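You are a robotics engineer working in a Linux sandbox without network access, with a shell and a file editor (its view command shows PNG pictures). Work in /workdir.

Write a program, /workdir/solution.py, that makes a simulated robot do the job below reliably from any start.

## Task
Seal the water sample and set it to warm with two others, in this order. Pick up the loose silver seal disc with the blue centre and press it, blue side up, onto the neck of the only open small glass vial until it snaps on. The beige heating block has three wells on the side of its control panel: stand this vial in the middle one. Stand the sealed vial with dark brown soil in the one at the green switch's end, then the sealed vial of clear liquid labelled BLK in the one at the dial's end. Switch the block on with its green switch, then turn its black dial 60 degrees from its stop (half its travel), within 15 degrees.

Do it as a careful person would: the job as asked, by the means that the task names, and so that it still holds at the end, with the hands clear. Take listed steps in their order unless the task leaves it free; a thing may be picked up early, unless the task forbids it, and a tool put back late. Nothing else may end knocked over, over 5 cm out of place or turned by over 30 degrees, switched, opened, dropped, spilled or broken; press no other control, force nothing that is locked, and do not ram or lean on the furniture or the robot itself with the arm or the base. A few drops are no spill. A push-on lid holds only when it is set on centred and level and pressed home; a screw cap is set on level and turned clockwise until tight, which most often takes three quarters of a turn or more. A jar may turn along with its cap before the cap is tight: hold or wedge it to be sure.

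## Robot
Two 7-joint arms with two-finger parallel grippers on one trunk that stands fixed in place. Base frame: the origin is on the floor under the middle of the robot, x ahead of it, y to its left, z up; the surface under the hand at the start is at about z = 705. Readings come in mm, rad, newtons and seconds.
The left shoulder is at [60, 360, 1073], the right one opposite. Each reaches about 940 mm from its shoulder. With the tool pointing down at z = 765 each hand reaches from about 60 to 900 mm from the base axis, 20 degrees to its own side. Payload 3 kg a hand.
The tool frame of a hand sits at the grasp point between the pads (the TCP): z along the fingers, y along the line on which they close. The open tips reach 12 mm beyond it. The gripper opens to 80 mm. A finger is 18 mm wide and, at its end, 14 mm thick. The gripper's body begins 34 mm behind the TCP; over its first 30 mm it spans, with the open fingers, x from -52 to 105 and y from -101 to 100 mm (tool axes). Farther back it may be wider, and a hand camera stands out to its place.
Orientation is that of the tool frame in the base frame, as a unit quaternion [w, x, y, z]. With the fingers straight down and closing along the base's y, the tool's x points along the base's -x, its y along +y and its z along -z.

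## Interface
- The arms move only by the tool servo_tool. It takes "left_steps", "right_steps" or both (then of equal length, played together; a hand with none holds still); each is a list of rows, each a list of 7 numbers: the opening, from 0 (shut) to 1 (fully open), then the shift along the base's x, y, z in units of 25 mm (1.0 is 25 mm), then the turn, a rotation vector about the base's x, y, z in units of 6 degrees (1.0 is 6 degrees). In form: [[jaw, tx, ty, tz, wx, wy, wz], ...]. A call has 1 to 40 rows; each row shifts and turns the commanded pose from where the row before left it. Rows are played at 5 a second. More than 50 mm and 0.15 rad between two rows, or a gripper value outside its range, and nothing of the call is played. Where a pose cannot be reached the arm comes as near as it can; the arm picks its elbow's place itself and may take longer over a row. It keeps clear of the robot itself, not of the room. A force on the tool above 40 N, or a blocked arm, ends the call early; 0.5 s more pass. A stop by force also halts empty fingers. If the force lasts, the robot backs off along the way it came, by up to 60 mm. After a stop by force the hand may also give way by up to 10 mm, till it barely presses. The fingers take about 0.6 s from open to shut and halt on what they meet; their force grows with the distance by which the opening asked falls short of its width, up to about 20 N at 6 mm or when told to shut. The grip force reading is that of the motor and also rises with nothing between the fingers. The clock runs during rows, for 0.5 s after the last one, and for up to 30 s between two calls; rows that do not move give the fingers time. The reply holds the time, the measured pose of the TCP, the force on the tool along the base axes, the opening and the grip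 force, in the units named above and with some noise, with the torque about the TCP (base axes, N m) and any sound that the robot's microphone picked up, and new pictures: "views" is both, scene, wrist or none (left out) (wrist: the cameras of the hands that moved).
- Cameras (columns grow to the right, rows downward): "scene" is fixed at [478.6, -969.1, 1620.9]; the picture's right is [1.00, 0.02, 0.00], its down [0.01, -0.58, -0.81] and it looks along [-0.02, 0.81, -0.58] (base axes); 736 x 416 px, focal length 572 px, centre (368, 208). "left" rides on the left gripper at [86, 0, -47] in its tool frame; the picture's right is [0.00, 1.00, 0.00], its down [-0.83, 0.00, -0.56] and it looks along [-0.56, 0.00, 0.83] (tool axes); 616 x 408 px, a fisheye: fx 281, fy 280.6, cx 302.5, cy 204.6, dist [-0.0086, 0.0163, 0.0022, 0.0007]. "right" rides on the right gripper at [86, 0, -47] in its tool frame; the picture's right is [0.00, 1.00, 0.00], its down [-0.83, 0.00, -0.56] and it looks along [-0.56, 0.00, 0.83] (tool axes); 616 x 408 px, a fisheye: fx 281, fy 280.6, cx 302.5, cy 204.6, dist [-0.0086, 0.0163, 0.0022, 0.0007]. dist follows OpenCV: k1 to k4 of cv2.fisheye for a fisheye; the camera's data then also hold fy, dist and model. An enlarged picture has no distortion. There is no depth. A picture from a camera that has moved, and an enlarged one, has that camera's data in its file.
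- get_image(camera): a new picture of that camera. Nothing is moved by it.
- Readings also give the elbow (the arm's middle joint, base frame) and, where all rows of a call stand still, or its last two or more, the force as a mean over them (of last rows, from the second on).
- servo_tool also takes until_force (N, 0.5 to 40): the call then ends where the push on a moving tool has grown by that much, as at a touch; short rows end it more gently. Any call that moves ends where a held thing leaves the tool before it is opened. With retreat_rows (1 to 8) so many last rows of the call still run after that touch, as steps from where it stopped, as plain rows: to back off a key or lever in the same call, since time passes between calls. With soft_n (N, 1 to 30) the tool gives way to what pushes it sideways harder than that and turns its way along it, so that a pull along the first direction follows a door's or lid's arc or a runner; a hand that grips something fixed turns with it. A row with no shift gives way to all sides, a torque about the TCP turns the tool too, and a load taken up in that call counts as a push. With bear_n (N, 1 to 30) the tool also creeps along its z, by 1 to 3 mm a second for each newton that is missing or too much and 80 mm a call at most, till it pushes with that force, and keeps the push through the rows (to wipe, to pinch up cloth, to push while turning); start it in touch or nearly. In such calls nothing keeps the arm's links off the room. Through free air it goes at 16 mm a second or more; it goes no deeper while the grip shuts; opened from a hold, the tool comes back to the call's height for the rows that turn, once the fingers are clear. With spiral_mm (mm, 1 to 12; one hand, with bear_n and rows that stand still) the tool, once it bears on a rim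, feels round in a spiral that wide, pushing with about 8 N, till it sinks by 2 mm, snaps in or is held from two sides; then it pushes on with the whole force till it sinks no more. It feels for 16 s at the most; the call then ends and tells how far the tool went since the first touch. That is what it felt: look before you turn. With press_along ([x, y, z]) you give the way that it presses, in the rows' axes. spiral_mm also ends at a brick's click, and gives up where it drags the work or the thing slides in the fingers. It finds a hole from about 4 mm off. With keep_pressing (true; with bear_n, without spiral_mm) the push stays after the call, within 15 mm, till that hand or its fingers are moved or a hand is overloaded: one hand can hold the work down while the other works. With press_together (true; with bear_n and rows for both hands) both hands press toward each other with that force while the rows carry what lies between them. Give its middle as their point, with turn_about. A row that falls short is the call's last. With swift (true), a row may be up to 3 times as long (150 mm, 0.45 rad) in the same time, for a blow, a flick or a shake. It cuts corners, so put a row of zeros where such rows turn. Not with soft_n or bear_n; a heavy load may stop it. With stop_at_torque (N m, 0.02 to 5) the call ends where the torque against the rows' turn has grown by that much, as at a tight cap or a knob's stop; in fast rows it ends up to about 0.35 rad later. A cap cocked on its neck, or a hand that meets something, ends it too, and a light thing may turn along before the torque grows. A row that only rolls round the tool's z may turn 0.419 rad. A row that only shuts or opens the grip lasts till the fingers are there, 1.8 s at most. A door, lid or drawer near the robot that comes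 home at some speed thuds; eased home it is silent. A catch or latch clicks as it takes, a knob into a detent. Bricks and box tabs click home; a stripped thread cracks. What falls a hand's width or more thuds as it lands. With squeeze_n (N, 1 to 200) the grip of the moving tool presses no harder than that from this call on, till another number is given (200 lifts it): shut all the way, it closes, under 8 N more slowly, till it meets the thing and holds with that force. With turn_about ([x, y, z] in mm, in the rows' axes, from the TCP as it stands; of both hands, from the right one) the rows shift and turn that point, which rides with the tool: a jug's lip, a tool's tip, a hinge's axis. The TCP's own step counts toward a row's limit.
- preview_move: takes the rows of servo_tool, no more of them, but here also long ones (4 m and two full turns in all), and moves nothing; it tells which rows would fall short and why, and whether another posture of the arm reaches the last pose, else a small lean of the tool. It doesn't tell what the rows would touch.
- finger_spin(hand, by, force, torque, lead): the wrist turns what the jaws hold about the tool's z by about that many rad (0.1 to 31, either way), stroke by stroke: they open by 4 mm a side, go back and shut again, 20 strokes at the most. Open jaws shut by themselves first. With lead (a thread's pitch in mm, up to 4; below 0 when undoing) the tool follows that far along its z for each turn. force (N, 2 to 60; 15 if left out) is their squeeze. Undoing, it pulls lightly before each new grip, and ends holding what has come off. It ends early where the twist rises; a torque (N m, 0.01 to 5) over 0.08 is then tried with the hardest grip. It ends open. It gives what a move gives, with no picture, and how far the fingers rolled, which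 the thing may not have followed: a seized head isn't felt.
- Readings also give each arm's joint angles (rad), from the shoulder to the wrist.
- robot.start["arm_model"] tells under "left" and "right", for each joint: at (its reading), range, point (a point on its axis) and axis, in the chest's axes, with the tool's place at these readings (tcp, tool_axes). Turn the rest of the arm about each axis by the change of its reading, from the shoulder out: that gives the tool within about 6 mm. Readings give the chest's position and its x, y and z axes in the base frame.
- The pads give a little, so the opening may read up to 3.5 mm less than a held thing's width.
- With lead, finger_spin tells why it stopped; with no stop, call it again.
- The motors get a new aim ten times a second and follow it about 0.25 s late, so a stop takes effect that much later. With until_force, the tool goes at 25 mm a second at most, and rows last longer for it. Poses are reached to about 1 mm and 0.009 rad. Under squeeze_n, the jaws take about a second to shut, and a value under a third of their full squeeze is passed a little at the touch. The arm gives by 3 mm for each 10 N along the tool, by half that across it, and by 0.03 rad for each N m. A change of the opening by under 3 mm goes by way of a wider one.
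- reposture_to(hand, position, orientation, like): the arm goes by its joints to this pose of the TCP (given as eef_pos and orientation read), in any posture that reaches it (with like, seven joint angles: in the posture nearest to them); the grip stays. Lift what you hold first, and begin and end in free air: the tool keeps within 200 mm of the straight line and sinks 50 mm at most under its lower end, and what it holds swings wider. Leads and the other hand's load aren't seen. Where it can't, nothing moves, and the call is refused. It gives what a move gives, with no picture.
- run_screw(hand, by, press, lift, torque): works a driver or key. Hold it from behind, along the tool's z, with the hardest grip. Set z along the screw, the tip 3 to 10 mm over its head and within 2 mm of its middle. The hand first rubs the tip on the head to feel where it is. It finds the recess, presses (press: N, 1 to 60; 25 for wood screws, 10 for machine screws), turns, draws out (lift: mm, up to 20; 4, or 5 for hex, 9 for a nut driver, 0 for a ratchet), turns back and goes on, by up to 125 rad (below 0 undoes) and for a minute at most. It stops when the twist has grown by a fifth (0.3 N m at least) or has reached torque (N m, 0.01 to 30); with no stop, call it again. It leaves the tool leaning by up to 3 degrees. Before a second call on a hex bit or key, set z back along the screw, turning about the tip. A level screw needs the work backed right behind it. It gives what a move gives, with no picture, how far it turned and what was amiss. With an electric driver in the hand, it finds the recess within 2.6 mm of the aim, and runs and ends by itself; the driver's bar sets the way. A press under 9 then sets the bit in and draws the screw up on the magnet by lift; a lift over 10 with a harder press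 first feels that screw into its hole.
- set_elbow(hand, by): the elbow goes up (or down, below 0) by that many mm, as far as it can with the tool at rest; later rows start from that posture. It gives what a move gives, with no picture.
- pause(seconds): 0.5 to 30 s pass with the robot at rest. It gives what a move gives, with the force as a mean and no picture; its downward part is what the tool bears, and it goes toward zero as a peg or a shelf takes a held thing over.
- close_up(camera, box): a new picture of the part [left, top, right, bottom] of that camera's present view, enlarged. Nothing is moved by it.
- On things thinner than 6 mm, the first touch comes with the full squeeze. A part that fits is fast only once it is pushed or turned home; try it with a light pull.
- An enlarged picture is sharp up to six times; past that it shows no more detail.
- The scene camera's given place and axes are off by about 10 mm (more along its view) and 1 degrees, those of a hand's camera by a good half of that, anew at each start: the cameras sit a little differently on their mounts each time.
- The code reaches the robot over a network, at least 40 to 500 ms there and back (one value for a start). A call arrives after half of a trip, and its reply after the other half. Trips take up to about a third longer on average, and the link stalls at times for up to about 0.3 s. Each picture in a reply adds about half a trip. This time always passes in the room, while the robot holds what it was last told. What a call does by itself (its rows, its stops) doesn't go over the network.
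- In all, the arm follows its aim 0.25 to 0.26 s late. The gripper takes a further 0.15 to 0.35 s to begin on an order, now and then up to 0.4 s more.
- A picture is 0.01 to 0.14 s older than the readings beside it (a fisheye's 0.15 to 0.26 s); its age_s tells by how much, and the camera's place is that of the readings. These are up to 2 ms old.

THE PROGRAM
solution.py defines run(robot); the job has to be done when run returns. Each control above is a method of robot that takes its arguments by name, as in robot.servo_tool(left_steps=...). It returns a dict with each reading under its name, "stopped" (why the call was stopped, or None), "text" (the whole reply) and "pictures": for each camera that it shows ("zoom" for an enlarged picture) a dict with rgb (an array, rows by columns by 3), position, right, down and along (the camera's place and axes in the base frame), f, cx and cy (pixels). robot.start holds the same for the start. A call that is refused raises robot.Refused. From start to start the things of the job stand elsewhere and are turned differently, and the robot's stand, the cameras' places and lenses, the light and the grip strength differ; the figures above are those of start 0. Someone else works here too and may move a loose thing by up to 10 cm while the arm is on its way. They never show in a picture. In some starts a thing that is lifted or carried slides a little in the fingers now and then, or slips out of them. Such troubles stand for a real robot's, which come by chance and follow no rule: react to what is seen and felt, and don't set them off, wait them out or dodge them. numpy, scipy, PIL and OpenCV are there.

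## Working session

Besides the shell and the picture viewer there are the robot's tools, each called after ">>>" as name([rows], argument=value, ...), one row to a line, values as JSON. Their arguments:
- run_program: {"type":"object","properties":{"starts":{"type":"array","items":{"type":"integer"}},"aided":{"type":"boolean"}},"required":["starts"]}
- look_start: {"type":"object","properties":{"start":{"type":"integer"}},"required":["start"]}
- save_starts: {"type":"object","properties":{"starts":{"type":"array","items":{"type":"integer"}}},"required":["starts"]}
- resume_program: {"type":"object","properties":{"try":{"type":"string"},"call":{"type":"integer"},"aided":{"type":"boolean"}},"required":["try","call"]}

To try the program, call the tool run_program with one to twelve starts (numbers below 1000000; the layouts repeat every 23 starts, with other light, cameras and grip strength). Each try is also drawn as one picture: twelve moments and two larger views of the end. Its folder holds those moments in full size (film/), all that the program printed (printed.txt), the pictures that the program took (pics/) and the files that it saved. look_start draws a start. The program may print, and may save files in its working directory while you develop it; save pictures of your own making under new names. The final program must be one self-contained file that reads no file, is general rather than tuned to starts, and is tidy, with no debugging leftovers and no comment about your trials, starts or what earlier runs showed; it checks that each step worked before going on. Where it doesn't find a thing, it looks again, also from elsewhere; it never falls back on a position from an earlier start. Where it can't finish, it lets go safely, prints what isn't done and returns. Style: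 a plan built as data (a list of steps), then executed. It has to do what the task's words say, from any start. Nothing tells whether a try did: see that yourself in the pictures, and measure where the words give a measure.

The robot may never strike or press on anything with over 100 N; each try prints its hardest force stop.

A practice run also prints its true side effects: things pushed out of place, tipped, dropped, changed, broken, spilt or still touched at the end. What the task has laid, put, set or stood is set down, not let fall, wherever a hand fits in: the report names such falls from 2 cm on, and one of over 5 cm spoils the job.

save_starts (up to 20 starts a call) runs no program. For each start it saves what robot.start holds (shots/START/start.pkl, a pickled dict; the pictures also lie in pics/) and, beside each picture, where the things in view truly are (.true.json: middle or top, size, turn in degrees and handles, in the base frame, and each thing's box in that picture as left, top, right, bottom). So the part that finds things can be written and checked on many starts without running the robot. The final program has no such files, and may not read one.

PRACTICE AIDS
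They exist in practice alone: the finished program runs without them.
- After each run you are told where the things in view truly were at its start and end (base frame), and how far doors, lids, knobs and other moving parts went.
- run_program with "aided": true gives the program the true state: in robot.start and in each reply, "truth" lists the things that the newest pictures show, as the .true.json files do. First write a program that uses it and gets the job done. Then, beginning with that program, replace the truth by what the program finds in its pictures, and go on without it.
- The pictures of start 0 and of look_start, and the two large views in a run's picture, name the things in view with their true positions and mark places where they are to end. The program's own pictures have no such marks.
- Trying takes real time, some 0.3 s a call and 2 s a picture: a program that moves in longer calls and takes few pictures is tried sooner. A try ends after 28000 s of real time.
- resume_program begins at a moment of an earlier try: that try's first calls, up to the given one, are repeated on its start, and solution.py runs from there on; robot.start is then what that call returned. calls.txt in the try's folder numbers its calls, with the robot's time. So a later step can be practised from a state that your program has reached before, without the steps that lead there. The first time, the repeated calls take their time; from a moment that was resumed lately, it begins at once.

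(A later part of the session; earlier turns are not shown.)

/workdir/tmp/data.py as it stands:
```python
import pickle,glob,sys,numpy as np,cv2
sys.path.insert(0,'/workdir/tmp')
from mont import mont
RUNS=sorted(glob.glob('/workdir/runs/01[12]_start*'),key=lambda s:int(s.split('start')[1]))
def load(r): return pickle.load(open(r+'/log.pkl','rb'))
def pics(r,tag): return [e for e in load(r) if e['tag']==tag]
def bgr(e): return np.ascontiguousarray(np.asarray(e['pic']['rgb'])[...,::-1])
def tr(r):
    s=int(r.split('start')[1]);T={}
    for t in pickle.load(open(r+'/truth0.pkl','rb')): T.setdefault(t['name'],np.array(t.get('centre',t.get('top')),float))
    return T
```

```bash
cd /workdir; cat src/a_vision.py
```

```text
"""Seal the water vial, stand three vials in the heating block, switch it on and set its dial."""
import re

import cv2
import numpy as np
from scipy.optimize import least_squares, minimize
from scipy.spatial.transform import Rotation

UP = np.array([0.0, 0.0, 1.0])

# Sizes of the things (mm); heights count from the bench.
BENCH_GUESS = 705.0
DOT_RISE, DOT_RADIUS = 1.1, 4.43
VIAL_RADIUS, RIM_RADIUS, RIM_TOP, LIP_HEIGHT = 11.5, 9.42, 75.0, 3.75
SEALED_TOP = RIM_TOP + DOT_RISE
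BLOCK_TOP, WELL_DEPTH, WELL_RADIUS, WELL_PITCH = 122.0, 36.0, 13.0, 42.0

# Places on the heating block, from the mouth of the middle front well: x to the rear, y to the switch's end.
WELLS = np.array([[x, y, 0.0] for x in (0, WELL_PITCH) for y in (0, WELL_PITCH, -WELL_PITCH)])
SWITCH, DIAL, DISPLAY = np.array([[-89.0, 72, -79], [-83, -60, -80], [-73, 12, -68]])
PANEL_IN, PANEL_UP = np.array([[0.766, 0, -0.643], [0.643, 0, 0.766]])


def unit(v):
    v = np.asarray(v, float)
    return v / np.linalg.norm(v, axis=-1, keepdims=True)


def apart(a, b):
    return float(np.hypot(a[0] - b[0], a[1] - b[1]))


def turned(rotvec):
    return Rotation.from_rotvec(rotvec).as_matrix()


def level_circle(centre, radius, count=48):
    angle = np.arange(count) * 2 * np.pi / count
    return np.asarray(centre, float) + radius * np.c_[np.cos(angle), np.sin(angle), 0 * angle]


def blurred(image, width):
    return cv2.GaussianBlur(image, (0, 0), width)


class Camera:
    """The geometry of a picture. `mount` is the hand camera's shared mounting error: shift (3) and turn (3)."""

    def __init__(self, picture, mount):
        self.picture, self.mount = picture, mount
        self.height, self.width = np.shape(picture["rgb"])[:2]
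        self.fisheye = picture.get("model") == "fisheye"
        self.focal = np.array([picture["f"], picture.get("fy", picture["f"])], float)
        self.centre = np.array([picture["cx"], picture["cy"]], float)
        self.given_axes = np.array([picture["right"], picture["down"], picture["along"]], float)

    @property
    def position(self):
        return np.asarray(self.picture["position"], float) + self.mount[:3] @ self.given_axes

    @property
    def axes(self):
        return turned(self.mount[3:6]) @ self.given_axes

    def _distortion(self, angle):
        return np.polyval(np.r_[np.asarray(self.picture["dist"])[::-1], 1.0], angle ** 2)

    def project(self, points):
        p = (np.asarray(points, float) - self.position) @ self.axes.T
        if not self.fisheye:
            return p[..., :2] / np.maximum(p[..., 2:], 1e-3) * self.focal + self.centre
        r = np.maximum(np.hypot(p[..., 0], p[..., 1]), 1e-9)
        angle = np.arctan2(r, p[..., 2])
        return p[..., :2] * (angle * self._distortion(angle) / r)[..., None] * self.focal + self.centre

    def rays(self, pixels):
        xy = (np.asarray(pixels, float) - self.centre) / self.focal
        if not self.fisheye:
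            return unit(np.concatenate([xy, np.ones_like(xy[..., :1])], -1)) @ self.axes
        r = np.maximum(np.linalg.norm(xy, axis=-1, keepdims=True), 1e-9)
        angle = r
        for _ in range(8):
            angle = r / self._distortion(angle)
        return np.concatenate([xy / r * np.sin(angle), np.cos(angle)], -1) @ self.axes

    def on_plane(self, pixels, point, normal=UP):
        rays = self.rays(pixels)
        reach = (np.asarray(point, float) - self.position) @ normal / (rays @ normal)
        return self.position + rays * reach[..., None]

    def at_height(self, pixels, z):
        return self.on_plane(pixels, z * UP)

    def shows(self, points, margin=4):
        uv = self.project(points)
        inside = np.all((uv > margin) & (uv < np.array([self.width, self.height]) - margin), -1)
        if self.fisheye:
            inside &= np.linalg.norm(uv - self.centre, axis=-1) < self.width / 2 - 12 - margin
        return inside

    def shows_past_fingers(self, points):
        return self.shows(points) & (self.project(points)[..., 1] < 0.65 * self.height)


class View(Camera):
    """A picture, its colours scaled so that the bench is white."""

    def __init__(self, picture, mount, white=None):
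        super().__init__(picture, mount)
        rgb = np.asarray(picture["rgb"], np.float32)
        if white is None:
            light = rgb.sum(2)
            white = np.median(rgb[light >= np.percentile(light, 55)], axis=0)
        self.white = np.maximum(white, 1.0)
        self.rgb = (rgb / self.white).astype(np.float32)
        self.grey = self.rgb.mean(2)

    def sample(self, image, points):
        """The image's values where the given points of the room appear."""
        uv = self.project(points).astype(np.float32)
        flat = uv.reshape(-1, 2)
        flat = np.pad(flat, ((0, -len(flat) % 512), (0, 0))).reshape(-1, 512, 2)
        values = cv2.remap(image, flat, None, cv2.INTER_LINEAR, borderMode=cv2.BORDER_REPLICATE)
        return values.reshape(-1, *image.shape[2:])[:uv[..., 0].size].reshape(uv.shape[:-1] + image.shape[2:])


def blue_dots(view, level=0.42):
    """Pixels and areas of the round spots, bluer than `level`, that lie on a pale ring."""
    excess = view.rgb[..., 2] - view.rgb[..., :2].mean(2)
    softness = 0.7 if view.fisheye else 2.0
    blueness = blurred(excess, softness) / (blurred(view.grey, softness) + 0.08)
    count, labels, stats, _ = cv2.connectedComponentsWithStats((blueness > level).astype(np.uint8))
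    found = []
    for i in range(1, count):
        x, y, w, h, area = stats[i]
        if area < 6 or area < 0.4 * w * h or min(x, y) < 2 or x + w > view.width - 2 or y + h > view.height - 2:
            continue
        rows, columns = np.nonzero(labels[y:y + h, x:x + w] == i)
        pixels = np.c_[columns + x, rows + y]
        values = excess[pixels[:, 1], pixels[:, 0]]
        peak = np.percentile(values, 80)
        weight = np.clip(values, 0.5 * peak, 0.85 * peak) - 0.45 * peak
        middle = weight @ pixels / weight.sum()
        spread, directions = np.linalg.eigh(np.cov(pixels.T) + np.eye(2) / 12)
        angle = np.arange(16) * np.pi / 8
        ring = middle + (np.c_[np.cos(angle), np.sin(angle)] * (3.2 * np.sqrt(spread) + 0.5)) @ directions.T
        ring = np.clip(np.rint(ring).astype(int), 0, [view.width - 1, view.height - 1])
        pale = (blueness[ring[:, 1], ring[:, 0]] < 0.85 * level) & (view.grey[ring[:, 1], ring[:, 0]] > 0.5 * level)
        if peak > 0.28 * level and spread[1] < 9 * spread[0] and pale.mean() > 0.7:
            found.append((middle, float(area)))
    return found


def meeting_point(origins, rays):
    across = np.eye(3) - rays[:, :, None] * rays[:, None, :]
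    return np.linalg.solve(across.sum(0) + 1e-9 * np.eye(3), np.einsum("nij,nj->i", across, origins))


def match_dots(views, spots, heights, tolerance):
    """Group the spots of several views into dots at the given heights: a list of (place, sightings)."""
    sightings = [(i, pixel, area) for i, found in enumerate(spots) for pixel, area in found]
    if not sightings:
        return []
    owner = np.array([s[0] for s in sightings])
    areas = np.array([s[2] for s in sightings])
    origins = np.array([views[i].position for i in owner])
    rays = np.array([views[i].rays(pixel) for i, pixel, _ in sightings])
    groups = []
    for z in heights:
        reach = (z - origins[:, 2]) / np.minimum(rays[:, 2], -1e-6)
        places = origins + rays * reach[:, None]
        size = areas / (np.pi * (DOT_RADIUS * views[0].focal[0] / reach) ** 2 * np.abs(rays[:, 2]))
        usable = (rays[:, 2] < -0.35) & (size > 0.4) & (size < 3.0)
        for seed in np.nonzero(usable)[0]:
            gap = np.where(usable, np.linalg.norm(places - places[seed], axis=1), np.inf)
            nearest = (np.argmin(np.where(owner == i, gap, np.inf)) for i in np.unique(owner[gap < tolerance]))
            members = np.array(list(nearest))
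            if len(members) > 1:
                groups.append((len(members) - places[members].std(0).sum() / tolerance, members))
    dots, taken = [], np.zeros(len(sightings), bool)
    for _, members in sorted(groups, key=lambda group: -group[0]):
        if not taken[members].any():
            taken[members] = True
            dots.append((meeting_point(origins[members], rays[members]),
                         [(views[owner[k]], sightings[k][1]) for k in members]))
    return dots


def adjust_mount(dots, mount):
    """Bundle adjustment: set `mount` so that all views agree on the dots. Gives the typical error in pixels."""
    def errors(x):
        mount[:] = x[:6]
        places = x[6:].reshape(-1, 3)
        misses = [view.project(place) - pixel for place, (_, seen) in zip(places, dots) for view, pixel in seen]
        return np.r_[np.ravel(misses), x[:3] / 40, x[3:6] / 0.07]

    x = np.r_[mount, np.ravel([place for place, _ in dots])]
    scale = np.r_[1, 1, 1, 0.003, 0.003, 0.003, np.ones(len(x) - 6)]
    for loss, width in (("soft_l1", 1.5), ("cauchy", 0.5)):
        x = least_squares(errors, x, loss=loss, f_scale=width, x_scale=scale, max_nfev=30).x
    return float(np.median(np.abs(errors(x)[:-6])))


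def calibrate(views, mount):
    """Find the camera's mounting error from the blue dots. Gives the typical error in pixels."""
    spots = [blue_dots(view) for view in views]
    heights = BENCH_GUESS + np.r_[DOT_RISE, SEALED_TOP + 2, -15, 15, SEALED_TOP - 15, SEALED_TOP + 15]
    error = np.inf
    for tolerance, least_views in ((22.0, 3), (7.0, 2)):
        dots = [dot for dot in match_dots(views, spots, heights, tolerance) if len(dot[1]) >= least_views]
        if len(dots) < 3:
            return np.inf
        error = adjust_mount(dots, mount)
        heights = np.arange(BENCH_GUESS - 24, BENCH_GUESS + 106, 4.0)
    return error


def dot_pose(view, expected, reach, normal=UP):
    """Centre and normal of a blue dot within `reach` of `expected`, in an enlarged picture. Shade dulls it."""
    distance = np.linalg.norm(expected - view.position)
    full = np.pi * (DOT_RADIUS * view.focal[0] / distance) ** 2
    spots = [pixel for level in (0.42, 0.28, 0.19, 0.13) for pixel, area in blue_dots(view, level)
             if 0.15 * full < area < 4 * full]
    spots.sort(key=lambda pixel: np.linalg.norm(pixel - view.project(expected)))
    fits = filter(None, (fit_dot(view, pixel, distance, normal) for pixel in spots))
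    return next((fit for fit in fits if np.linalg.norm(fit[0] - expected) < reach), None)


def fit_dot(view, pixel, distance, normal):
    """Centre and normal of a dot from its outline. None if that is not the outline of a dot."""
    dark_blue = blurred(view.rgb[..., 2] - 1.4 * view.rgb[..., :2].mean(2), 1.2)
    angle = np.arange(96) * 2 * np.pi / 96
    spokes = np.c_[np.cos(angle), np.sin(angle)]
    radii = np.arange(0, 2.2 * DOT_RADIUS * view.focal[0] / distance + 6, 0.5)
    profile = cv2.remap(dark_blue, (pixel + spokes[:, None] * radii[:, None]).astype(np.float32), None, cv2.INTER_LINEAR)
    inner = np.median(profile[:, :len(radii) // 8])
    first = np.maximum(np.argmax(profile < (inner + np.percentile(profile, 15)) / 2, axis=1), 1)
    spoke = np.arange(len(spokes))
    half = (inner + np.median(profile[spoke, np.minimum(first + 12, len(radii) - 1)])) / 2
    first = np.maximum(np.argmax(profile < half, axis=1), 1)
    before, after = profile[spoke, first - 1], profile[spoke, first]
    edge = radii[first - 1] + 0.5 * (before - half) / np.maximum(before - after, 1e-6)
    rays = view.rays(pixel + spokes * edge[:, None])
    sideways = np.linalg.svd(np.asarray(normal, float)[None])[2][1:]

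    def errors(x):
        n = unit(normal + x[3:] @ sideways)
        sight = x[:3] - view.position
        spans = np.linalg.norm(rays * (sight @ n / (rays @ n))[:, None] - sight, axis=1)
        return np.r_[spans - DOT_RADIUS, 0.1 * x[3:]]

    guess = view.position + view.rays(pixel) * distance
    fit = least_squares(errors, np.r_[guess, 0, 0], loss="soft_l1", f_scale=0.1, x_scale=[1, 1, 1, 0.1, 0.1])
    if np.percentile(np.abs(fit.fun), 85) > 0.15:
        return None
    return fit.x[:3], unit(normal + fit.x[3:] @ sideways)


def level_grid(centre, half_size, step):
    along = np.arange(-half_size, half_size + step / 2, step)
    x, y = np.meshgrid(along, along, indexing="ij")
    return np.asarray(centre, float) + np.stack([x, y, 0 * x], -1)


def trace_circles(view, centres, radius, span, response):
    """Rays through the points near level circles where `response` of the radial profile peaks."""
    spokes = level_circle(np.zeros(3), 1.0, len(centres))
    offsets = np.arange(-span - 0.8, span + 0.8, 0.05)
    points = centres[:, None] + spokes[:, None] * (radius + offsets)[:, None]
    strength = response(view.sample(np.log(view.grey + 0.03), points))[:, 16:-16]
    best = points[np.arange(len(spokes)), 16 + np.argmax(strength, axis=1)]
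    clear = (strength.max(1) > 0.012) & view.shows(best)
    return unit(best - view.position), clear


def across(profiles, width):
    return cv2.GaussianBlur(profiles, (0, 1), width / 0.05)


def dark_line(profiles):
    return across(profiles, 0.6) - across(profiles, 0.12)


def dark_inside(profiles):
    smooth = across(profiles, 0.12)
    return np.roll(smooth, -6, 1) - np.roll(smooth, 6, 1)


def radial_errors(origin, rays, centres, radius):
    points = origin + rays * ((centres[:, 2] - origin[2]) / rays[:, 2])[:, None]
    return np.linalg.norm(points - centres, axis=1) - radius


def lip_drops(view, rim):
    """The outline of a vial's lip is its top edge on the far side and its lower edge on the near side."""
    near = level_circle(np.zeros(3), 1.0, 64) @ (view.position - rim) > 0
    return np.outer(near, -LIP_HEIGHT * UP)


def find_rim(view, guess, reach):
    """The top of an open vial within `reach` of `guess`, at that height, in a slanted enlarged picture."""
    step = 0.2
    grid = level_grid(guess, reach + RIM_RADIUS + 5, step)
    flat = view.sample(blurred(np.log(view.grey + 0.03), 0.8), grid)
    line = blurred(np.clip(blurred(flat, 0.7 / step) - flat, -0.02, 0.04) * view.shows(grid), 0.25 / step)
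    outline = level_circle(guess, RIM_RADIUS, 64) + lip_drops(view, guess)
    outline = np.rint((view.at_height(view.project(outline), guess[2]) - guess)[:, :2] / step).astype(int)
    edge = np.abs(outline).max()
    size = len(grid) - 2 * edge
    score = np.mean([line[edge + i:edge + i + size, edge + j:edge + j + size] for i, j in outline], axis=0)
    i, j = np.unravel_index(np.argmax(score), score.shape)
    return refine_rim([view], grid[edge + i, edge + j], 0.3)


def refine_rim(views, rim, height_doubt, share=0.62):
    """Fit the lip's outline in all the views. None if less than `share` of it is there."""
    height = rim[2]
    for span in (1.6, 0.7):
        traces = []
        for view in views:
            drops = lip_drops(view, rim)
            rays, clear = trace_circles(view, rim + drops, RIM_RADIUS, span, dark_line)
            traces.append((view.position, rays[clear], drops[clear]))

        def errors(x):
            misses = [radial_errors(origin, rays, x + drops, RIM_RADIUS) for origin, rays, drops in traces]
            return np.r_[np.concatenate(misses), 0.1 * (x[2] - height) / height_doubt]

        fit = least_squares(errors, rim, loss="cauchy", f_scale=0.2)
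        rim = fit.x
    return rim if np.sum(np.abs(fit.fun) < 0.25) > share * 64 * len(views) else None


def bare_bench(view):
    """1 where the picture shows smooth bench of its usual colour, else 0."""
    rgb = blurred(view.rgb, 1.2)
    grey = rgb.mean(2) + 0.02
    tint = np.maximum(np.abs(rgb[..., 2] - rgb[..., 0] + 0.02 * grey), np.abs(rgb[..., 1] - rgb[..., ::2].mean(2)))
    busy = blurred(np.abs(np.log(grey) - blurred(np.log(grey), 2.5)), 1.2)
    return ((tint < 0.08 * grey) & (grey > 0.45) & (busy < 0.016)).astype(np.float32)


class Scene:
    """What a set of wide pictures tells about the bench."""

    def __init__(self, views, bench):
        self.views, self.bench = views, bench
        self.bare = [bare_bench(view) for view in views]
        heights = bench + np.arange(-20, 110, 4.0)
        self.dots = [place for place, _ in match_dots(views, [blue_dots(view) for view in views], heights, 6.0)]

    def blocked(self, points):
        """True where the points are in view, but no view sees the bench through them."""
        shown = [view.shows_past_fingers(points) for view in self.views]
        free = [seen & (view.sample(bare, points) > 0.5) for view, bare, seen in zip(self.views, self.bare, shown)]
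        return np.any(shown, axis=0) & ~np.any(free, axis=0)

    def hemmed_in(self, place):
        """The share of the bench close round a place that is covered, as by a rack."""
        return float(self.blocked(level_circle([place[0], place[1], self.bench], 25)).mean())

    def brownness(self, place):
        """How much redder than blue the lower half of a standing vial is: above 0 for soil, below for water."""
        column = np.array([place[0], place[1], self.bench]) + np.outer(np.arange(2.0, 44, 3), UP)
        values = []
        for view in self.views:
            sight = unit(column[0] - view.position)
            if view.shows_past_fingers(column).all() and sight[2] > -0.975:
                patch = column[:, None] + np.outer(np.arange(-6, 7, 3), unit(np.cross(sight, UP)))
                red, _, blue = view.sample(blurred(view.rgb, 0.8), patch).T
                values.append(np.percentile((red - blue) / (red + blue + 0.05), [40, 88]).sum())
        return float(np.median(values)) if values else None

    def open_vials(self, centre, half_size):
        """Likely places of an open vial of water, best first: a bluish, busy column without a dot."""
        grid = level_grid([centre[0], centre[1], self.bench], half_size, 3.0)
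        column = grid[:, :, None] + np.outer([6.0, 16, 26, 36, 48], UP)
        total, count = np.zeros(grid.shape[:2]), np.zeros(grid.shape[:2])
        for view in self.views:
            grey = blurred(view.grey, 1.0) + 0.06
            tint = np.clip(blurred(view.rgb[..., 2] - view.rgb[..., 0], 1.0) / grey, -0.1, 0.12)
            busy = np.minimum(np.abs(np.log(grey) - blurred(np.log(grey), 3.0)), 0.06)
            cue = blurred(tint + 2 * busy, 2.0)
            inside = view.sample(cue, column)
            sight = unit(grid - view.position)
            side = 27 * unit(np.cross(sight, UP) + 1e-9)[:, :, None]
            beside = np.maximum(view.sample(cue, column + side).mean(2), view.sample(cue, column - side).mean(2))
            seen = view.shows_past_fingers(column).all(2) & (sight[..., 2] < -0.55)
            total += seen * ((inside.mean(2) + inside.min(2)) / 2 - beside)
            count += seen
        score = blurred((total / (count + 1)).astype(np.float32), 0.8)
        peaks = (score == cv2.dilate(score, np.ones((13, 13)))) & (score > 0.03)
        return [place for place in grid[peaks][np.argsort(-score[peaks])]
                if all(apart(place, dot) > 20 for dot in self.dots) and self.hemmed_in(place) < 0.4]


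def rotation_z(angle):
    return turned(angle * UP)


def find_wells(view, bench):
    """The middle front well's mouth and the block's heading, from the pattern of six dark wells."""
    step = 1.5
    grid = level_grid([*view.at_height(view.centre, bench + BLOCK_TOP)[:2], bench + BLOCK_TOP], 300, step)
    flat = view.sample(np.log(view.grey + 0.05), grid)
    patch = level_grid(np.zeros(3), 72, step)
    middle = WELLS.mean(0)
    best = (0.0, None, 0.0)
    for heading in np.radians(np.arange(-60, 61, 3)):
        local = patch @ rotation_z(heading) + middle
        gap = np.linalg.norm(local[:, :, None] - WELLS, axis=-1).min(2)
        plate = ((np.abs(local[..., 0] - middle[0]) < 41) & (np.abs(local[..., 1]) < 62)).astype(np.float32)
        pattern = (gap > WELL_RADIUS - 1).astype(np.float32)
        score = cv2.matchTemplate(flat, pattern, cv2.TM_CCOEFF_NORMED, mask=plate)
        score = np.where(np.isfinite(score) & (score <= 1), score, 0)
        i, j = np.unravel_index(np.argmax(score), score.shape)
        if score[i, j] > best[0]:
            half = len(patch) // 2
            best = (score[i, j], grid[i + half, j + half] - rotation_z(heading) @ middle, heading)
    return best[1:] if best[0] > 0.5 else None


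def refine_wells(views, mouth, heading, wells=WELLS, spans=(3.0, 1.5, 0.7), shift_only=False):
    """Fit the wells' edges in enlarged pictures. None if too little of them is there."""
    x = start = np.r_[mouth, heading]
    firmness = np.array([0, 0, 5.0, 1000]) if shift_only else np.array([0, 0, 0.05, 0])
    for span in spans:
        traces = []
        for view in views:
            for well in wells:
                centres = np.tile(x[:3] + rotation_z(x[3]) @ well, (40, 1))
                rays, clear = trace_circles(view, centres, WELL_RADIUS, span, dark_inside)
                traces.append((view.position, rays[clear], well))

        def errors(y):
            misses = [radial_errors(origin, rays, (y[:3] + rotation_z(y[3]) @ well)[None], WELL_RADIUS)
                      for origin, rays, well in traces]
            return np.r_[np.concatenate(misses), firmness * (y - start)]

        fit = least_squares(errors, x, loss="cauchy", f_scale=span / 4, x_scale=[1, 1, 1, 0.02])
        x = fit.x
    return (x[:3], x[3]) if np.sum(np.abs(fit.fun) < 0.3) > 0.4 * 40 * len(traces) else None


def panel_patch(view, centre, heading, half_size, step=0.25):
    """Colours round a point in the panel's slope, with their offsets to the right and up the panel."""
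    right, up = level_grid(np.zeros(3), half_size, step)[..., :2].transpose(2, 0, 1)
    turn = rotation_z(heading)
    points = centre + right[..., None] * (turn @ [0, -1, 0]) + up[..., None] * (turn @ PANEL_UP)
    return view.sample(view.rgb, points), right, up, points


def green_spot(view, centre, heading):
    colours, _, _, points = panel_patch(view, centre, heading, 22, 0.5)
    green = colours[..., 1] > 1.35 * np.maximum(colours[..., 0], colours[..., 2]) + 0.04
    return points[green].mean(0) if 60 < green.sum() * 0.25 < 500 else None


def display_lit(view, centre, heading):
    colours = panel_patch(view, centre, heading, 24, 0.5)[0]
    red = (colours[..., 0] > 0.5) & (colours[..., 0] > 1.8 * colours[..., 1:].max(2))
    return red.sum() * 0.25 > 12


def pointer_angle(view, dial, heading):
    """The angle of the white bar on the black dial, clockwise from straight up (rad)."""
    face = dial - 21 * rotation_z(heading) @ PANEL_IN
    colours, right, up, _ = panel_patch(view, face, heading, 20)
    white = colours.min(2)
    bars = []
    for level in np.geomspace(0.15, 1.5, 14):
        count, labels, stats, _ = cv2.connectedComponentsWithStats((white > level).astype(np.uint8))
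        for i in np.nonzero((stats[:, cv2.CC_STAT_AREA] > 60) & (stats[:, cv2.CC_STAT_AREA] < 500))[0]:
            points = np.c_[right[labels == i], up[labels == i]]
            spread, directions = np.linalg.eigh(np.cov(points.T))
            outward, sideways = points.mean(0) @ directions[:, ::-1]
            near, far = (cv2.dilate((labels == i).astype(np.uint8), np.ones((size, size))) for size in (5, 9))
            contrast = white[labels == i].mean() / np.percentile(white[far > near], 75)
            if spread[1] > 5 * spread[0] and 2 < abs(outward) < 11 and abs(sideways) < 5 and contrast > 2:
                bars.append((contrast, np.arctan2(*(directions[:, 1] * np.sign(outward)))))
    return float(max(bars)[1]) if bars else None
```

```bash
cd /workdir; cat src/z_debug.py; cat tmp/show.py; cat tmp/d5.py | head -30
```

```text
# ---- debug tail
import pickle as _pk, sys as _sys, traceback as _tb
np.set_printoptions(precision=1, suppress=True, linewidth=170)
_LOG = []; _TXT = []
def _note(*a): _TXT.append(' '.join(str(x) for x in a))
class _Spy:
    def __init__(s, r): s._r = r; s.start = r.start; s.Refused = r.Refused; s.n = 0
    def __getattr__(s, name):
        f = getattr(s._r, name)
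        def g(**k):
            s.n += 1
            fr = _sys._getframe(1); chain = []
            while fr and len(chain) < 5:
                if fr.f_code.co_name not in ('play', 'carry_out', '_run0', 'run', 'h', '<listcomp>') and fr.f_code.co_filename == g.__code__.co_filename: chain.append(fr.f_code.co_name)
                fr = fr.f_back
            r = f(**k)
            pics = r.get('pictures') or {}
            _LOG.append(dict(n=s.n, call=name, chain=chain, pic=next(iter(pics.values()), None), reply={a: b for a, b in r.items() if a != 'pictures'}))
            if 'left_eef_pos' in r:
                extra = [l for l in r['text'].split('\n') if 'heard' in l]
                _note(s.n, '<'.join(chain[:3]), 't%.0f' % r['clock'], np.array(r['left_eef_pos']), 'F', np.array(r['left_ft_force']), 'w', r['left_gripper_width'], 'el %.0f' % r['left_elbow'][1], (r['stopped'] or '').replace('the force on the tool changed by as much as was asked', 'TOUCH').split('; the commanded')[0].replace('stopped in ', '').replace(' (left hand)', ''), *extra)
            else: _note(s.n, name, '<'.join(chain[:3]))
            return r
        return g
def _wrap(owner, name, show):
    get = (lambda n: owner[n]) if isinstance(owner, dict) else (lambda n: getattr(owner, n))
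    f = get(name)
    def h(*a, **k):
        r = f(*a, **k); t = show(r, *a)
        if not (name == 'best_swivel' and t[0] <= 1): _note('    =', name, t)
        return r
    if isinstance(owner, dict): owner[name] = h
    else: setattr(owner, name, h)
_G = globals()
_wrap(_G, 'dot_pose', lambda r, *a: r and (r[0].round(2).tolist(), np.degrees(r[1][:2]).round(1).tolist()))
_wrap(_G, 'refine_rim', lambda r, *a: r if r is None else r.round(2).tolist())
_wrap(_G, 'refine_wells', lambda r, *a: r and (r[0].round(2).tolist(), round(float(np.degrees(r[1])), 2)))
_wrap(_G, 'calibrate', lambda r, v, m: (round(r, 2), m[:3], np.degrees(m[3:])))
_wrap(_G, 'pointer_angle', lambda r, *a: r and round(float(np.degrees(r)), 1))
_wrap(Job, 'recognise', lambda r, j, sc, *a: (round(j.bench, 1), {k: j.places[k].round().tolist() for k in r}, [(round(float(d[2]) - j.bench, 1), round(sc.hemmed_in(d), 2), round(sc.brownness(d) or 9, 2)) for d in sc.dots]))
_wrap(Job, 'best_approach', lambda r, *a: r[0][3])
_wrap(Linkage, 'best_swivel', lambda r, k, j, p: (round(float(k.strain(j, p)), 2), round(float(r[0]), 2), len(r[1])))
_wrap(Job, 'gauge', lambda r, j: (j.held['dot'].round(2).tolist(), np.degrees(j.held['axis'] - j.held['skew']).round(1).tolist()))
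_run0 = run
_print = print
def print(*a): _print(*a); _note('!!!', *a)
def run(robot):
    try: _run0(_Spy(robot))
    except Exception: print(_tb.format_exc()[-900:])
    finally:
        open('trace.txt', 'w').write('\n'.join(_TXT) + '\n'); _pk.dump(_LOG, open('log.pkl', 'wb'))
import sys,pickle,numpy as np,cv2
sys.path.insert(0,'/workdir/tmp')
from mont import mont
L={e['n']:e for e in pickle.load(open(sys.argv[1]+'/log.pkl','rb'))}
ims=[]
for n in sys.argv[4:]:
    im=np.ascontiguousarray(np.asarray(L[int(n)]['pic']['rgb'])[...,::-1]);cv2.putText(im,n,(5,25),0,0.9,(0,0,255),2);ims.append(im)
mont(ims,'/workdir/tmp/a.png',int(sys.argv[2]),float(sys.argv[3]))
import sys,pickle,numpy as np,cv2,re
sys.path.insert(0,'/workdir');sys.path.insert(0,'/workdir/tmp')
import solution as S
from data import *
def ctx(r):
    t=open(f'/workdir/runs/{r}/trace.txt').read()
    m=re.search(r'calibrate \([\d.]+, array\(\[(.*?)\]\), array\(\[(.*?)\]\)',t);mount=np.r_[eval(m[1]),np.radians(eval(m[2]))]
    m=re.search(r'refine_wells (.*)',t);mouth,h=eval(m[1])
    L=pickle.load(open(f'/workdir/runs/{r}/log.pkl','rb'))
    white=np.median([S.View(e['pic'],mount).white for e in L[:16] if e['call']=='get_image'],0)
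    return L,mount,white,np.array(mouth),np.radians(h)
if __name__=='__main__':
  for r in ['014_start23','014_start24','013_start4']:
    L,mount,white,mouth,h=ctx(r)
    print(r,[np.degrees(S.pointer_angle(S.View(e['pic'],mount,white),mouth+S.DIAL,h) or 9).round(1) for e in L if e['call']=='close_up' and 'read_dial' in e['chain']])
  M=pickle.load(open('/workdir/tmp/M.pkl','rb'))
  for r in RUNS:
    m=M[r];B=tr(r)['middle front block well']+[0,0,36]
    print(np.degrees(S.pointer_angle(S.View(pics(r,'dial')[0]['pic'],m,S.View(pics(r,'survey')[0]['pic'],m).white),B+S.DIAL,0) or 9).round(1),end=' ')
```

>>> run_program(starts=[26,29,25])

```text
start 26: the program ran to its end; ended at 242 s after 168 calls; force stops 0; side effects: none; picture: runs/025_start26/film.png
truly, at the start (base frame, mm): uncrimped water vial middle [380.0, -20.0, 742.0], turned -90.0 degrees; middle front block well top [781.0, 160.0, 791.0], turned -90.0 degrees; uncrimped soil vial middle [380.0, 150.0, 742.0], turned -90.0 degrees; left front block well top [781.0, 202.0, 791.0], turned -90.0 degrees; blank headspace vial middle [425.0, 277.0, 743.0], turned -160.0 degrees; right front block well top [781.0, 118.0, 791.0], turned -90.0 degrees; heating block switch middle [694.0, 232.0, 747.0], turned to -7.0 degrees (shut -7.0, open 7.0); block temperature dial middle [692.0, 100.0, 752.0], turned to 0.0 degrees (shut 0.0, open 120.0); yellow tube cap middle [534.0, 324.0, 803.0], turned -84.0 degrees; orange-capped sample tube middle [534.0, 292.0, 759.0], turned -100.0 degrees; green-capped sample tube middle [534.0, 356.0, 759.0], turned -71.0 degrees; yellow-capped sample tube middle [534.0, 324.0, 757.0], turned -84.0 degrees; empty tube middle [566.0, 324.0,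 759.0], turned -76.0 degrees; empty tube middle [566.0, 292.0, 759.0], turned -96.0 degrees; blue-capped sample tube middle [534.0, 388.0, 759.0], turned -108.0 degrees; empty tube middle [566.0, 388.0, 759.0], turned -100.0 degrees
truly, at the end (base frame, mm): uncrimped water vial middle [781.0, 159.0, 828.0], turned -88.0 degrees; middle front block well top [781.0, 160.0, 791.0], turned -90.0 degrees; uncrimped soil vial middle [781.0, 202.0, 828.0], turned -110.0 degrees; left front block well top [781.0, 202.0, 791.0], turned -90.0 degrees; blank headspace vial middle [425.0, 277.0, 743.0], turned -160.0 degrees; right front block well top [781.0, 118.0, 791.0], turned -90.0 degrees; heating block switch middle [694.0, 232.0, 747.0], turned to -7.0 degrees (shut -7.0, open 7.0); block temperature dial middle [692.0, 100.0, 752.0], turned to 0.0 degrees (shut 0.0, open 120.0); yellow tube cap middle [534.0, 324.0, 803.0], turned -84.0 degrees; orange-capped sample tube middle [534.0, 292.0, 759.0], turned -100.0 degrees; yellow-capped sample tube middle [534.0, 324.0, 757.0], turned -84.0 degrees; green-capped sample tube middle [534.0, 356.0, 759.0], turned -71.0 degrees; empty tube middle [566.0, 292.0, 759.0], turned -96.0 degrees; empty tube middle [566.0, 324.0, 759.0], turned -76.0 degrees; blue-capped sample tube middle [534.0, 388.0, 759.0], turned -108.0 degrees; headspace vial middle [568.0, 132.0, 747.0], turned -105.0 degrees
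truly, parts that move: heating block switch turns from -7 (shut) to 7 (open) degrees: -7 at the start, -7 to -7 on the way, -7 at the end; block temperature dial turns from 0 (shut) to 120 (open) degrees: 0 at the start, 0 to 0 on the way, 0 at the end; crimper jaw slides from 0 (shut) to 27 (open) mm: -0 at the start, -0 to -0 on the way, -0 at the end; crimper lever turns from 0 (shut) to 60 (open) degrees: -0 at the start, -0 to -0 on the way, -0 at the end
pick up the BLK vial: a move fell short (None)
pick up the BLK vial: a move fell short (None)
pick up the BLK vial: a move fell short (None)
pick up the BLK vial: a move fell short (None)
pick up the BLK vial: a move fell short (None)
pick up the BLK vial: a move fell short (None)
pick up the BLK vial: a move fell short (None)
a move fell short (None)
Not done: pick up the BLK vial; stand the BLK vial in the well at the dial's end; check the well at the dial's end; switch the block on; turn the dial by 60 degrees; take the hand clear

start 29: the program ran to its end; ended at 306 s after 200 calls; force stops 0; side effects: none; picture: runs/025_start29/film.png
truly, at the start (base frame, mm): uncrimped water vial middle [480.0, -120.0, 742.0], turned -90.0 degrees; middle front block well top [881.0, 60.0, 791.0], turned -90.0 degrees; uncrimped soil vial middle [480.0, 50.0, 742.0], turned -90.0 degrees; left front block well top [881.0, 102.0, 791.0], turned -90.0 degrees; blank headspace vial middle [420.0, 209.0, 743.0], turned -142.0 degrees; right front block well top [881.0, 18.0, 791.0], turned -90.0 degrees; heating block switch middle [794.0, 132.0, 747.0], turned to -7.0 degrees (shut -7.0, open 7.0); block temperature dial middle [792.0, 0.0, 752.0], turned to 0.0 degrees (shut 0.0, open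 120.0); crimper lever middle [911.0, -228.0, 1029.0], turned to -0.0 degrees (shut 0.0, open 60.0); yellow tube cap middle [634.0, 224.0, 803.0], turned -84.0 degrees; crimper jaw middle [860.0, -200.0, 838.0], slid to -0.0 (shut 0.0, open 27.0); solvent beaker middle [630.0, -280.0, 741.0], turned -90.0 degrees; blue-capped sample tube middle [634.0, 288.0, 759.0], turned -108.0 degrees; green-capped sample tube middle [634.0, 256.0, 759.0], turned -71.0 degrees; red-capped sample tube middle [634.0, 320.0, 759.0], turned -108.0 degrees; headspace vial middle [668.0, -112.0, 747.0], turned -107.0 degrees
truly, at the end (base frame, mm): uncrimped water vial middle [881.0, 58.0, 828.0], turned -100.0 degrees; middle front block well top [881.0, 60.0, 791.0], turned -90.0 degrees; uncrimped soil vial middle [880.0, 102.0, 828.0], turned -110.0 degrees; left front block well top [881.0, 102.0, 791.0], turned -90.0 degrees; blank headspace vial middle [882.0, 18.0, 829.0], turned 80.0 degrees; right front block well top [881.0, 18.0, 791.0], turned -90.0 degrees; heating block switch middle [794.0, 132.0, 747.0], turned to 7.0 degrees (shut -7.0, open 7.0); block temperature dial middle [791.0, 0.0, 752.0], turned to 60.0 degrees (shut 0.0, open 120.0); yellow tube cap middle [634.0, 224.0, 803.0], turned -84.0 degrees; orange-capped sample tube middle [634.0, 192.0, 759.0], turned -100.0 degrees; yellow-capped sample tube middle [634.0, 224.0, 757.0], turned -84.0 degrees; empty tube middle [666.0, 192.0, 759.0], turned -96.0 degrees; green-capped sample tube middle [634.0, 256.0, 759.0], turned -71.0 degrees; empty tube middle [666.0, 224.0, 759.0], turned -76.0 degrees; blue-capped sample tube middle [634.0, 288.0, 759.0], turned -108.0 degrees; headspace vial middle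 [668.0, 32.0, 747.0], turned -105.0 degrees
truly, parts that move: heating block switch turns from -7 (shut) to 7 (open) degrees: -7 at the start, -7 to 7 on the way, 7 at the end; block temperature dial turns from 0 (shut) to 120 (open) degrees: 0 at the start, 0 to 62 on the way, 60 at the end; crimper lever turns from 0 (shut) to 60 (open) degrees: -0 at the start, -0 to -0 on the way, -0 at the end; crimper jaw slides from 0 (shut) to 27 (open) mm: -0 at the start, -0 to -0 on the way, -0 at the end

start 25: the program ran to its end; ended at 298 s after 195 calls; force stops 2, the hardest at 40 N; side effects: none; picture: runs/025_start25/film.png
truly, at the start (base frame, mm): uncrimped water vial middle [430.0, -70.0, 742.0], turned -90.0 degrees; middle front block well top [831.0, 110.0, 791.0], turned -90.0 degrees; uncrimped soil vial middle [430.0, 100.0, 742.0], turned -90.0 degrees; left front block well top [831.0, 152.0, 791.0], turned -90.0 degrees; blank headspace vial middle [419.0, 254.0, 743.0], turned 141.0 degrees; right front block well top [831.0, 68.0, 791.0], turned -90.0 degrees; heating block switch middle [744.0, 182.0, 747.0], turned to -7.0 degrees (shut -7.0, open 7.0); block temperature dial middle [742.0, 50.0, 752.0], turned to 0.0 degrees (shut 0.0, open 120.0); crimper lever middle [861.0, -178.0, 1029.0], turned to -0.0 degrees (shut 0.0, open 60.0); crimper jaw middle [810.0, -150.0, 838.0], slid to -0.0 (shut 0.0, open 27.0); dispenser plunger middle [870.0, -380.0, 1007.0], slid to -0.0 (shut 0.0, open 28.0); solvent beaker middle [580.0, -230.0, 741.0], turned -90.0 degrees; yellow tube cap middle [584.0, 274.0, 803.0], turned -84.0 degrees; headspace vial middle [618.0, -62.0, 747.0], turned -107.0 degrees; headspace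 vial middle [618.0, -26.0, 747.0], turned -94.0 degrees; blue-capped sample tube middle [584.0, 338.0, 759.0], turned -108.0 degrees
truly, at the end (base frame, mm): uncrimped water vial middle [829.0, 111.0, 828.0], turned -103.0 degrees; middle front block well top [830.0, 109.0, 791.0], turned -90.0 degrees; uncrimped soil vial middle [831.0, 151.0, 828.0], turned -110.0 degrees; left front block well top [830.0, 151.0, 791.0], turned -90.0 degrees; blank headspace vial middle [832.0, 68.0, 829.0], turned 63.0 degrees; right front block well top [830.0, 67.0, 791.0], turned -90.0 degrees; heating block switch middle [744.0, 181.0, 747.0], turned to 7.0 degrees (shut -7.0, open 7.0); block temperature dial middle [741.0, 49.0, 752.0], turned to 60.4 degrees (shut 0.0, open 120.0); yellow tube cap middle [584.0, 274.0, 803.0], turned -84.0 degrees; orange-capped sample tube middle [584.0, 242.0, 759.0], turned -100.0 degrees; headspace vial middle [618.0, 82.0, 747.0], turned -105.0 degrees; empty tube middle [616.0, 242.0, 759.0], turned -96.0 degrees; crimped oil vial middle [582.0, 10.0, 747.0], turned -104.0 degrees; headspace vial middle [618.0, 46.0, 747.0], turned -68.0 degrees; yellow-capped sample tube middle [584.0, 274.0, 757.0], turned -84.0 degrees; empty tube middle [616.0, 274.0, 759.0], turned -76.0 degrees
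truly, parts that move: heating block switch turns from -7 (shut) to 7 (open) degrees: -7 at the start, -7 to 7 on the way, 7 at the end; block temperature dial turns from 0 (shut) to 120 (open) degrees: 0 at the start, 0 to 60.4 on the way, 60.4 at the end; crimper lever turns from 0 (shut) to 60 (open) degrees: -0 at the start, -0 to -0 on the way, -0 at the end; crimper jaw slides from 0 (shut) to 27 (open) mm: -0 at the start, -0 to -0 on the way, -0 at the end; dispenser plunger slides from 0 (shut) to 28 (open) mm: -0 at the start, -0 to -0 on the way, -0 at the end; vortex speed dial turns from 0 (shut) to 120 (open) degrees: 0 at the start, 0 to 0 on the way, 0 at the end
```

```bash
cd /workdir; grep -v "get_image\|close_up\|settle" runs/025_start26/trace.txt | cut -c1-150 | tail -50; echo; grep -n -i "stopped\|force\|TOUCH" runs/025_start25/trace.txt | cut -c1-220
```

```text
    = gauge ([9.75, 0.52, -10.19], [36.8, 0.3, -43.9])
137 shift<feel<lower_into t210 [780.4 202.  853.7] F [-0.7  0.2  0.4] w 21.3 el 238 row 16: TOUCH
138 grip<stand_vial t211 [780.4 202.  853.7] F [-0.1  0.4  0.5] w 28.4 el 238 
139 shift<stand_vial t214 [761.5 205.7 883. ] F [ 0.2 -0.2  0.7] w 28.4 el 234 
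140 shift<stand_vial t215 [760.9 205.2 908.5] F [-0.3  0.5 -0.6] w 28.4 el 229 
    = dot_pose ([781.05, 202.33, 867.83], [-0.1, -0.1])
142 travel<check_well t217 [671.9 202.2 914.4] F [-0.9  0.2 -0.2] w 28.4 el 154 
    = best_swivel (5.13, 3.29, 5)
143 prepare<go<views_from t219 [671.6 202.5 914.6] F [ 0.2 -0.8  0.8] w 28.4 el 168 
144 prepare<go<views_from t220 [672.  202.5 914.5] F [1.1 0.  0.4] w 28.4 el 171 
145 prepare<go<views_from t221 [672.4 202.5 914.8] F [-0.3  0.6 -0.2] w 28.4 el 185 
146 travel<go<views_from t225 [342.3 239.7 952.6] F [ 0.5 -0.7 -0.1] w 28.4 el 226 
    = best_swivel (3.3, 3.3, 0)
148 travel<go<views_from t226 [342.4 232.3 951.3] F [-0.5 -0.1 -0.2] w 28.4 el 223 
!!! pick up the BLK vial: a move fell short (None)
    = best_swivel (3.3, 3.3, 0)
149 travel<go<views_from t227 [339.6 235.9 952.3] F [-0.2 -0.2  1. ] w 28.4 el 229 
    = best_swivel (3.3, 3.3, 0)
151 travel<go<views_from t228 [339.1 228.9 950.3] F [-1.5 -0.5 -0.2] w 28.4 el 225 
!!! pick up the BLK vial: a move fell short (None)
    = best_swivel (3.26, 3.26, 0)
152 travel<go<views_from t229 [337.8 234.9 950.9] F [ 0.3 -0.3 -0.5] w 28.4 el 227 
    = best_swivel (3.27, 3.27, 0)
154 travel<go<views_from t230 [337.7 227.2 950.4] F [-0.1  0.5 -0.3] w 28.4 el 222 
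!!! pick up the BLK vial: a move fell short (None)
    = best_swivel (3.26, 3.26, 0)
155 travel<go<views_from t231 [336.7 234.3 950.9] F [-0.2  0.3  0.2] w 28.4 el 228 
    = best_swivel (3.27, 3.27, 0)
157 travel<go<views_from t232 [337.1 226.6 949.7] F [-0.6  0.   0.5] w 28.4 el 222 
!!! pick up the BLK vial: a move fell short (None)
    = best_swivel (3.27, 3.27, 0)
158 travel<go<views_from t233 [337.  234.  950.4] F [0.1 1.1 0.9] w 28.4 el 228 
    = best_swivel (3.28, 3.28, 0)
160 travel<go<views_from t234 [336.9 226.3 949.4] F [-1.1 -0.4  0.6] w 28.4 el 224 
!!! pick up the BLK vial: a move fell short (None)
    = best_swivel (3.27, 3.27, 0)
161 travel<go<views_from t236 [335.9 233.8 950.3] F [-0.9  1.  -0.1] w 28.4 el 225 
    = best_swivel (3.29, 3.29, 0)
163 travel<go<views_from t237 [336.8 226.6 949.4] F [0.3 0.2 0.3] w 28.4 el 226 
!!! pick up the BLK vial: a move fell short (None)
    = best_swivel (3.28, 3.28, 0)
164 travel<go<views_from t238 [335.8 233.3 951. ] F [ 0.3 -0.4  0.6] w 28.4 el 228 
    = best_swivel (3.29, 3.29, 0)
166 travel<go<views_from t239 [335.9 225.7 949.2] F [ 0.3 -0.6 -0.1] w 28.4 el 224 
!!! pick up the BLK vial: a move fell short (None)
167 grip<let_go t241 [336.  225.7 949.3] F [ 0.2 -0.6  1.2] w 44.5 el 224 
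    = best_swivel (4.38, 4.38, 0)
168 travel<go<withdraw t242 [339.5 225.  950.2] F [ 0.1  0.1 -0.2] w 44.5 el 223 
!!! a move fell short (None)
!!! Not done: pick up the BLK vial; stand the BLK vial in the well at the dial's end; check the well at the dial's end; switch the block on; turn the 

50:39 shift<feel<take_disc t68 [ 368.6 -171.4  717.5] F [-0.4 -0.3  1.3] w 37.7 el 61 row 7: TOUCH
70:51 shift<feel<set_disc_on t83 [429.2 -71.1 793.1] F [1.4 0.  0.5] w 20.3 el 102 row 8: TOUCH
77:57 shift<feel<press_disc t93 [427.9 -71.6 795.5] F [ 0.5 -0.4  1.1] w 0.0 el 104 row 14: TOUCH heard: snap
117:85 shift<feel<lower_into t132 [831.7 110.4 852.2] F [ 0.7  0.3 -0.3] w 21.3 el 178 row 16: TOUCH
158:114 shift<feel<lower_into t177 [831.3 151.9 852.2] F [0.1 0.1 0.6] w 21.2 el 217 row 16: TOUCH
215:151 shift<feel<lower_into t232 [830.7  68.1 852.9] F [-1.1  0.6 -0.1] w 21.3 el 146 row 16: TOUCH
231:165 shift<feel<switch_on t253 [730.9 179.6 757. ] F [-0.3 -0.8 -0.3] w 0.0 el 222 row 17: the force on the tool passed its limit at 40 N (the readings are from after the stop) heard: click
255:187 grip<set_dial t285 [733.2  49.2 759.7] F [-5.1  1.4  2.2] w 16.8 el 137 row 1: the force on the tool passed its limit at 40 N (the readings are from after the stop)
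```

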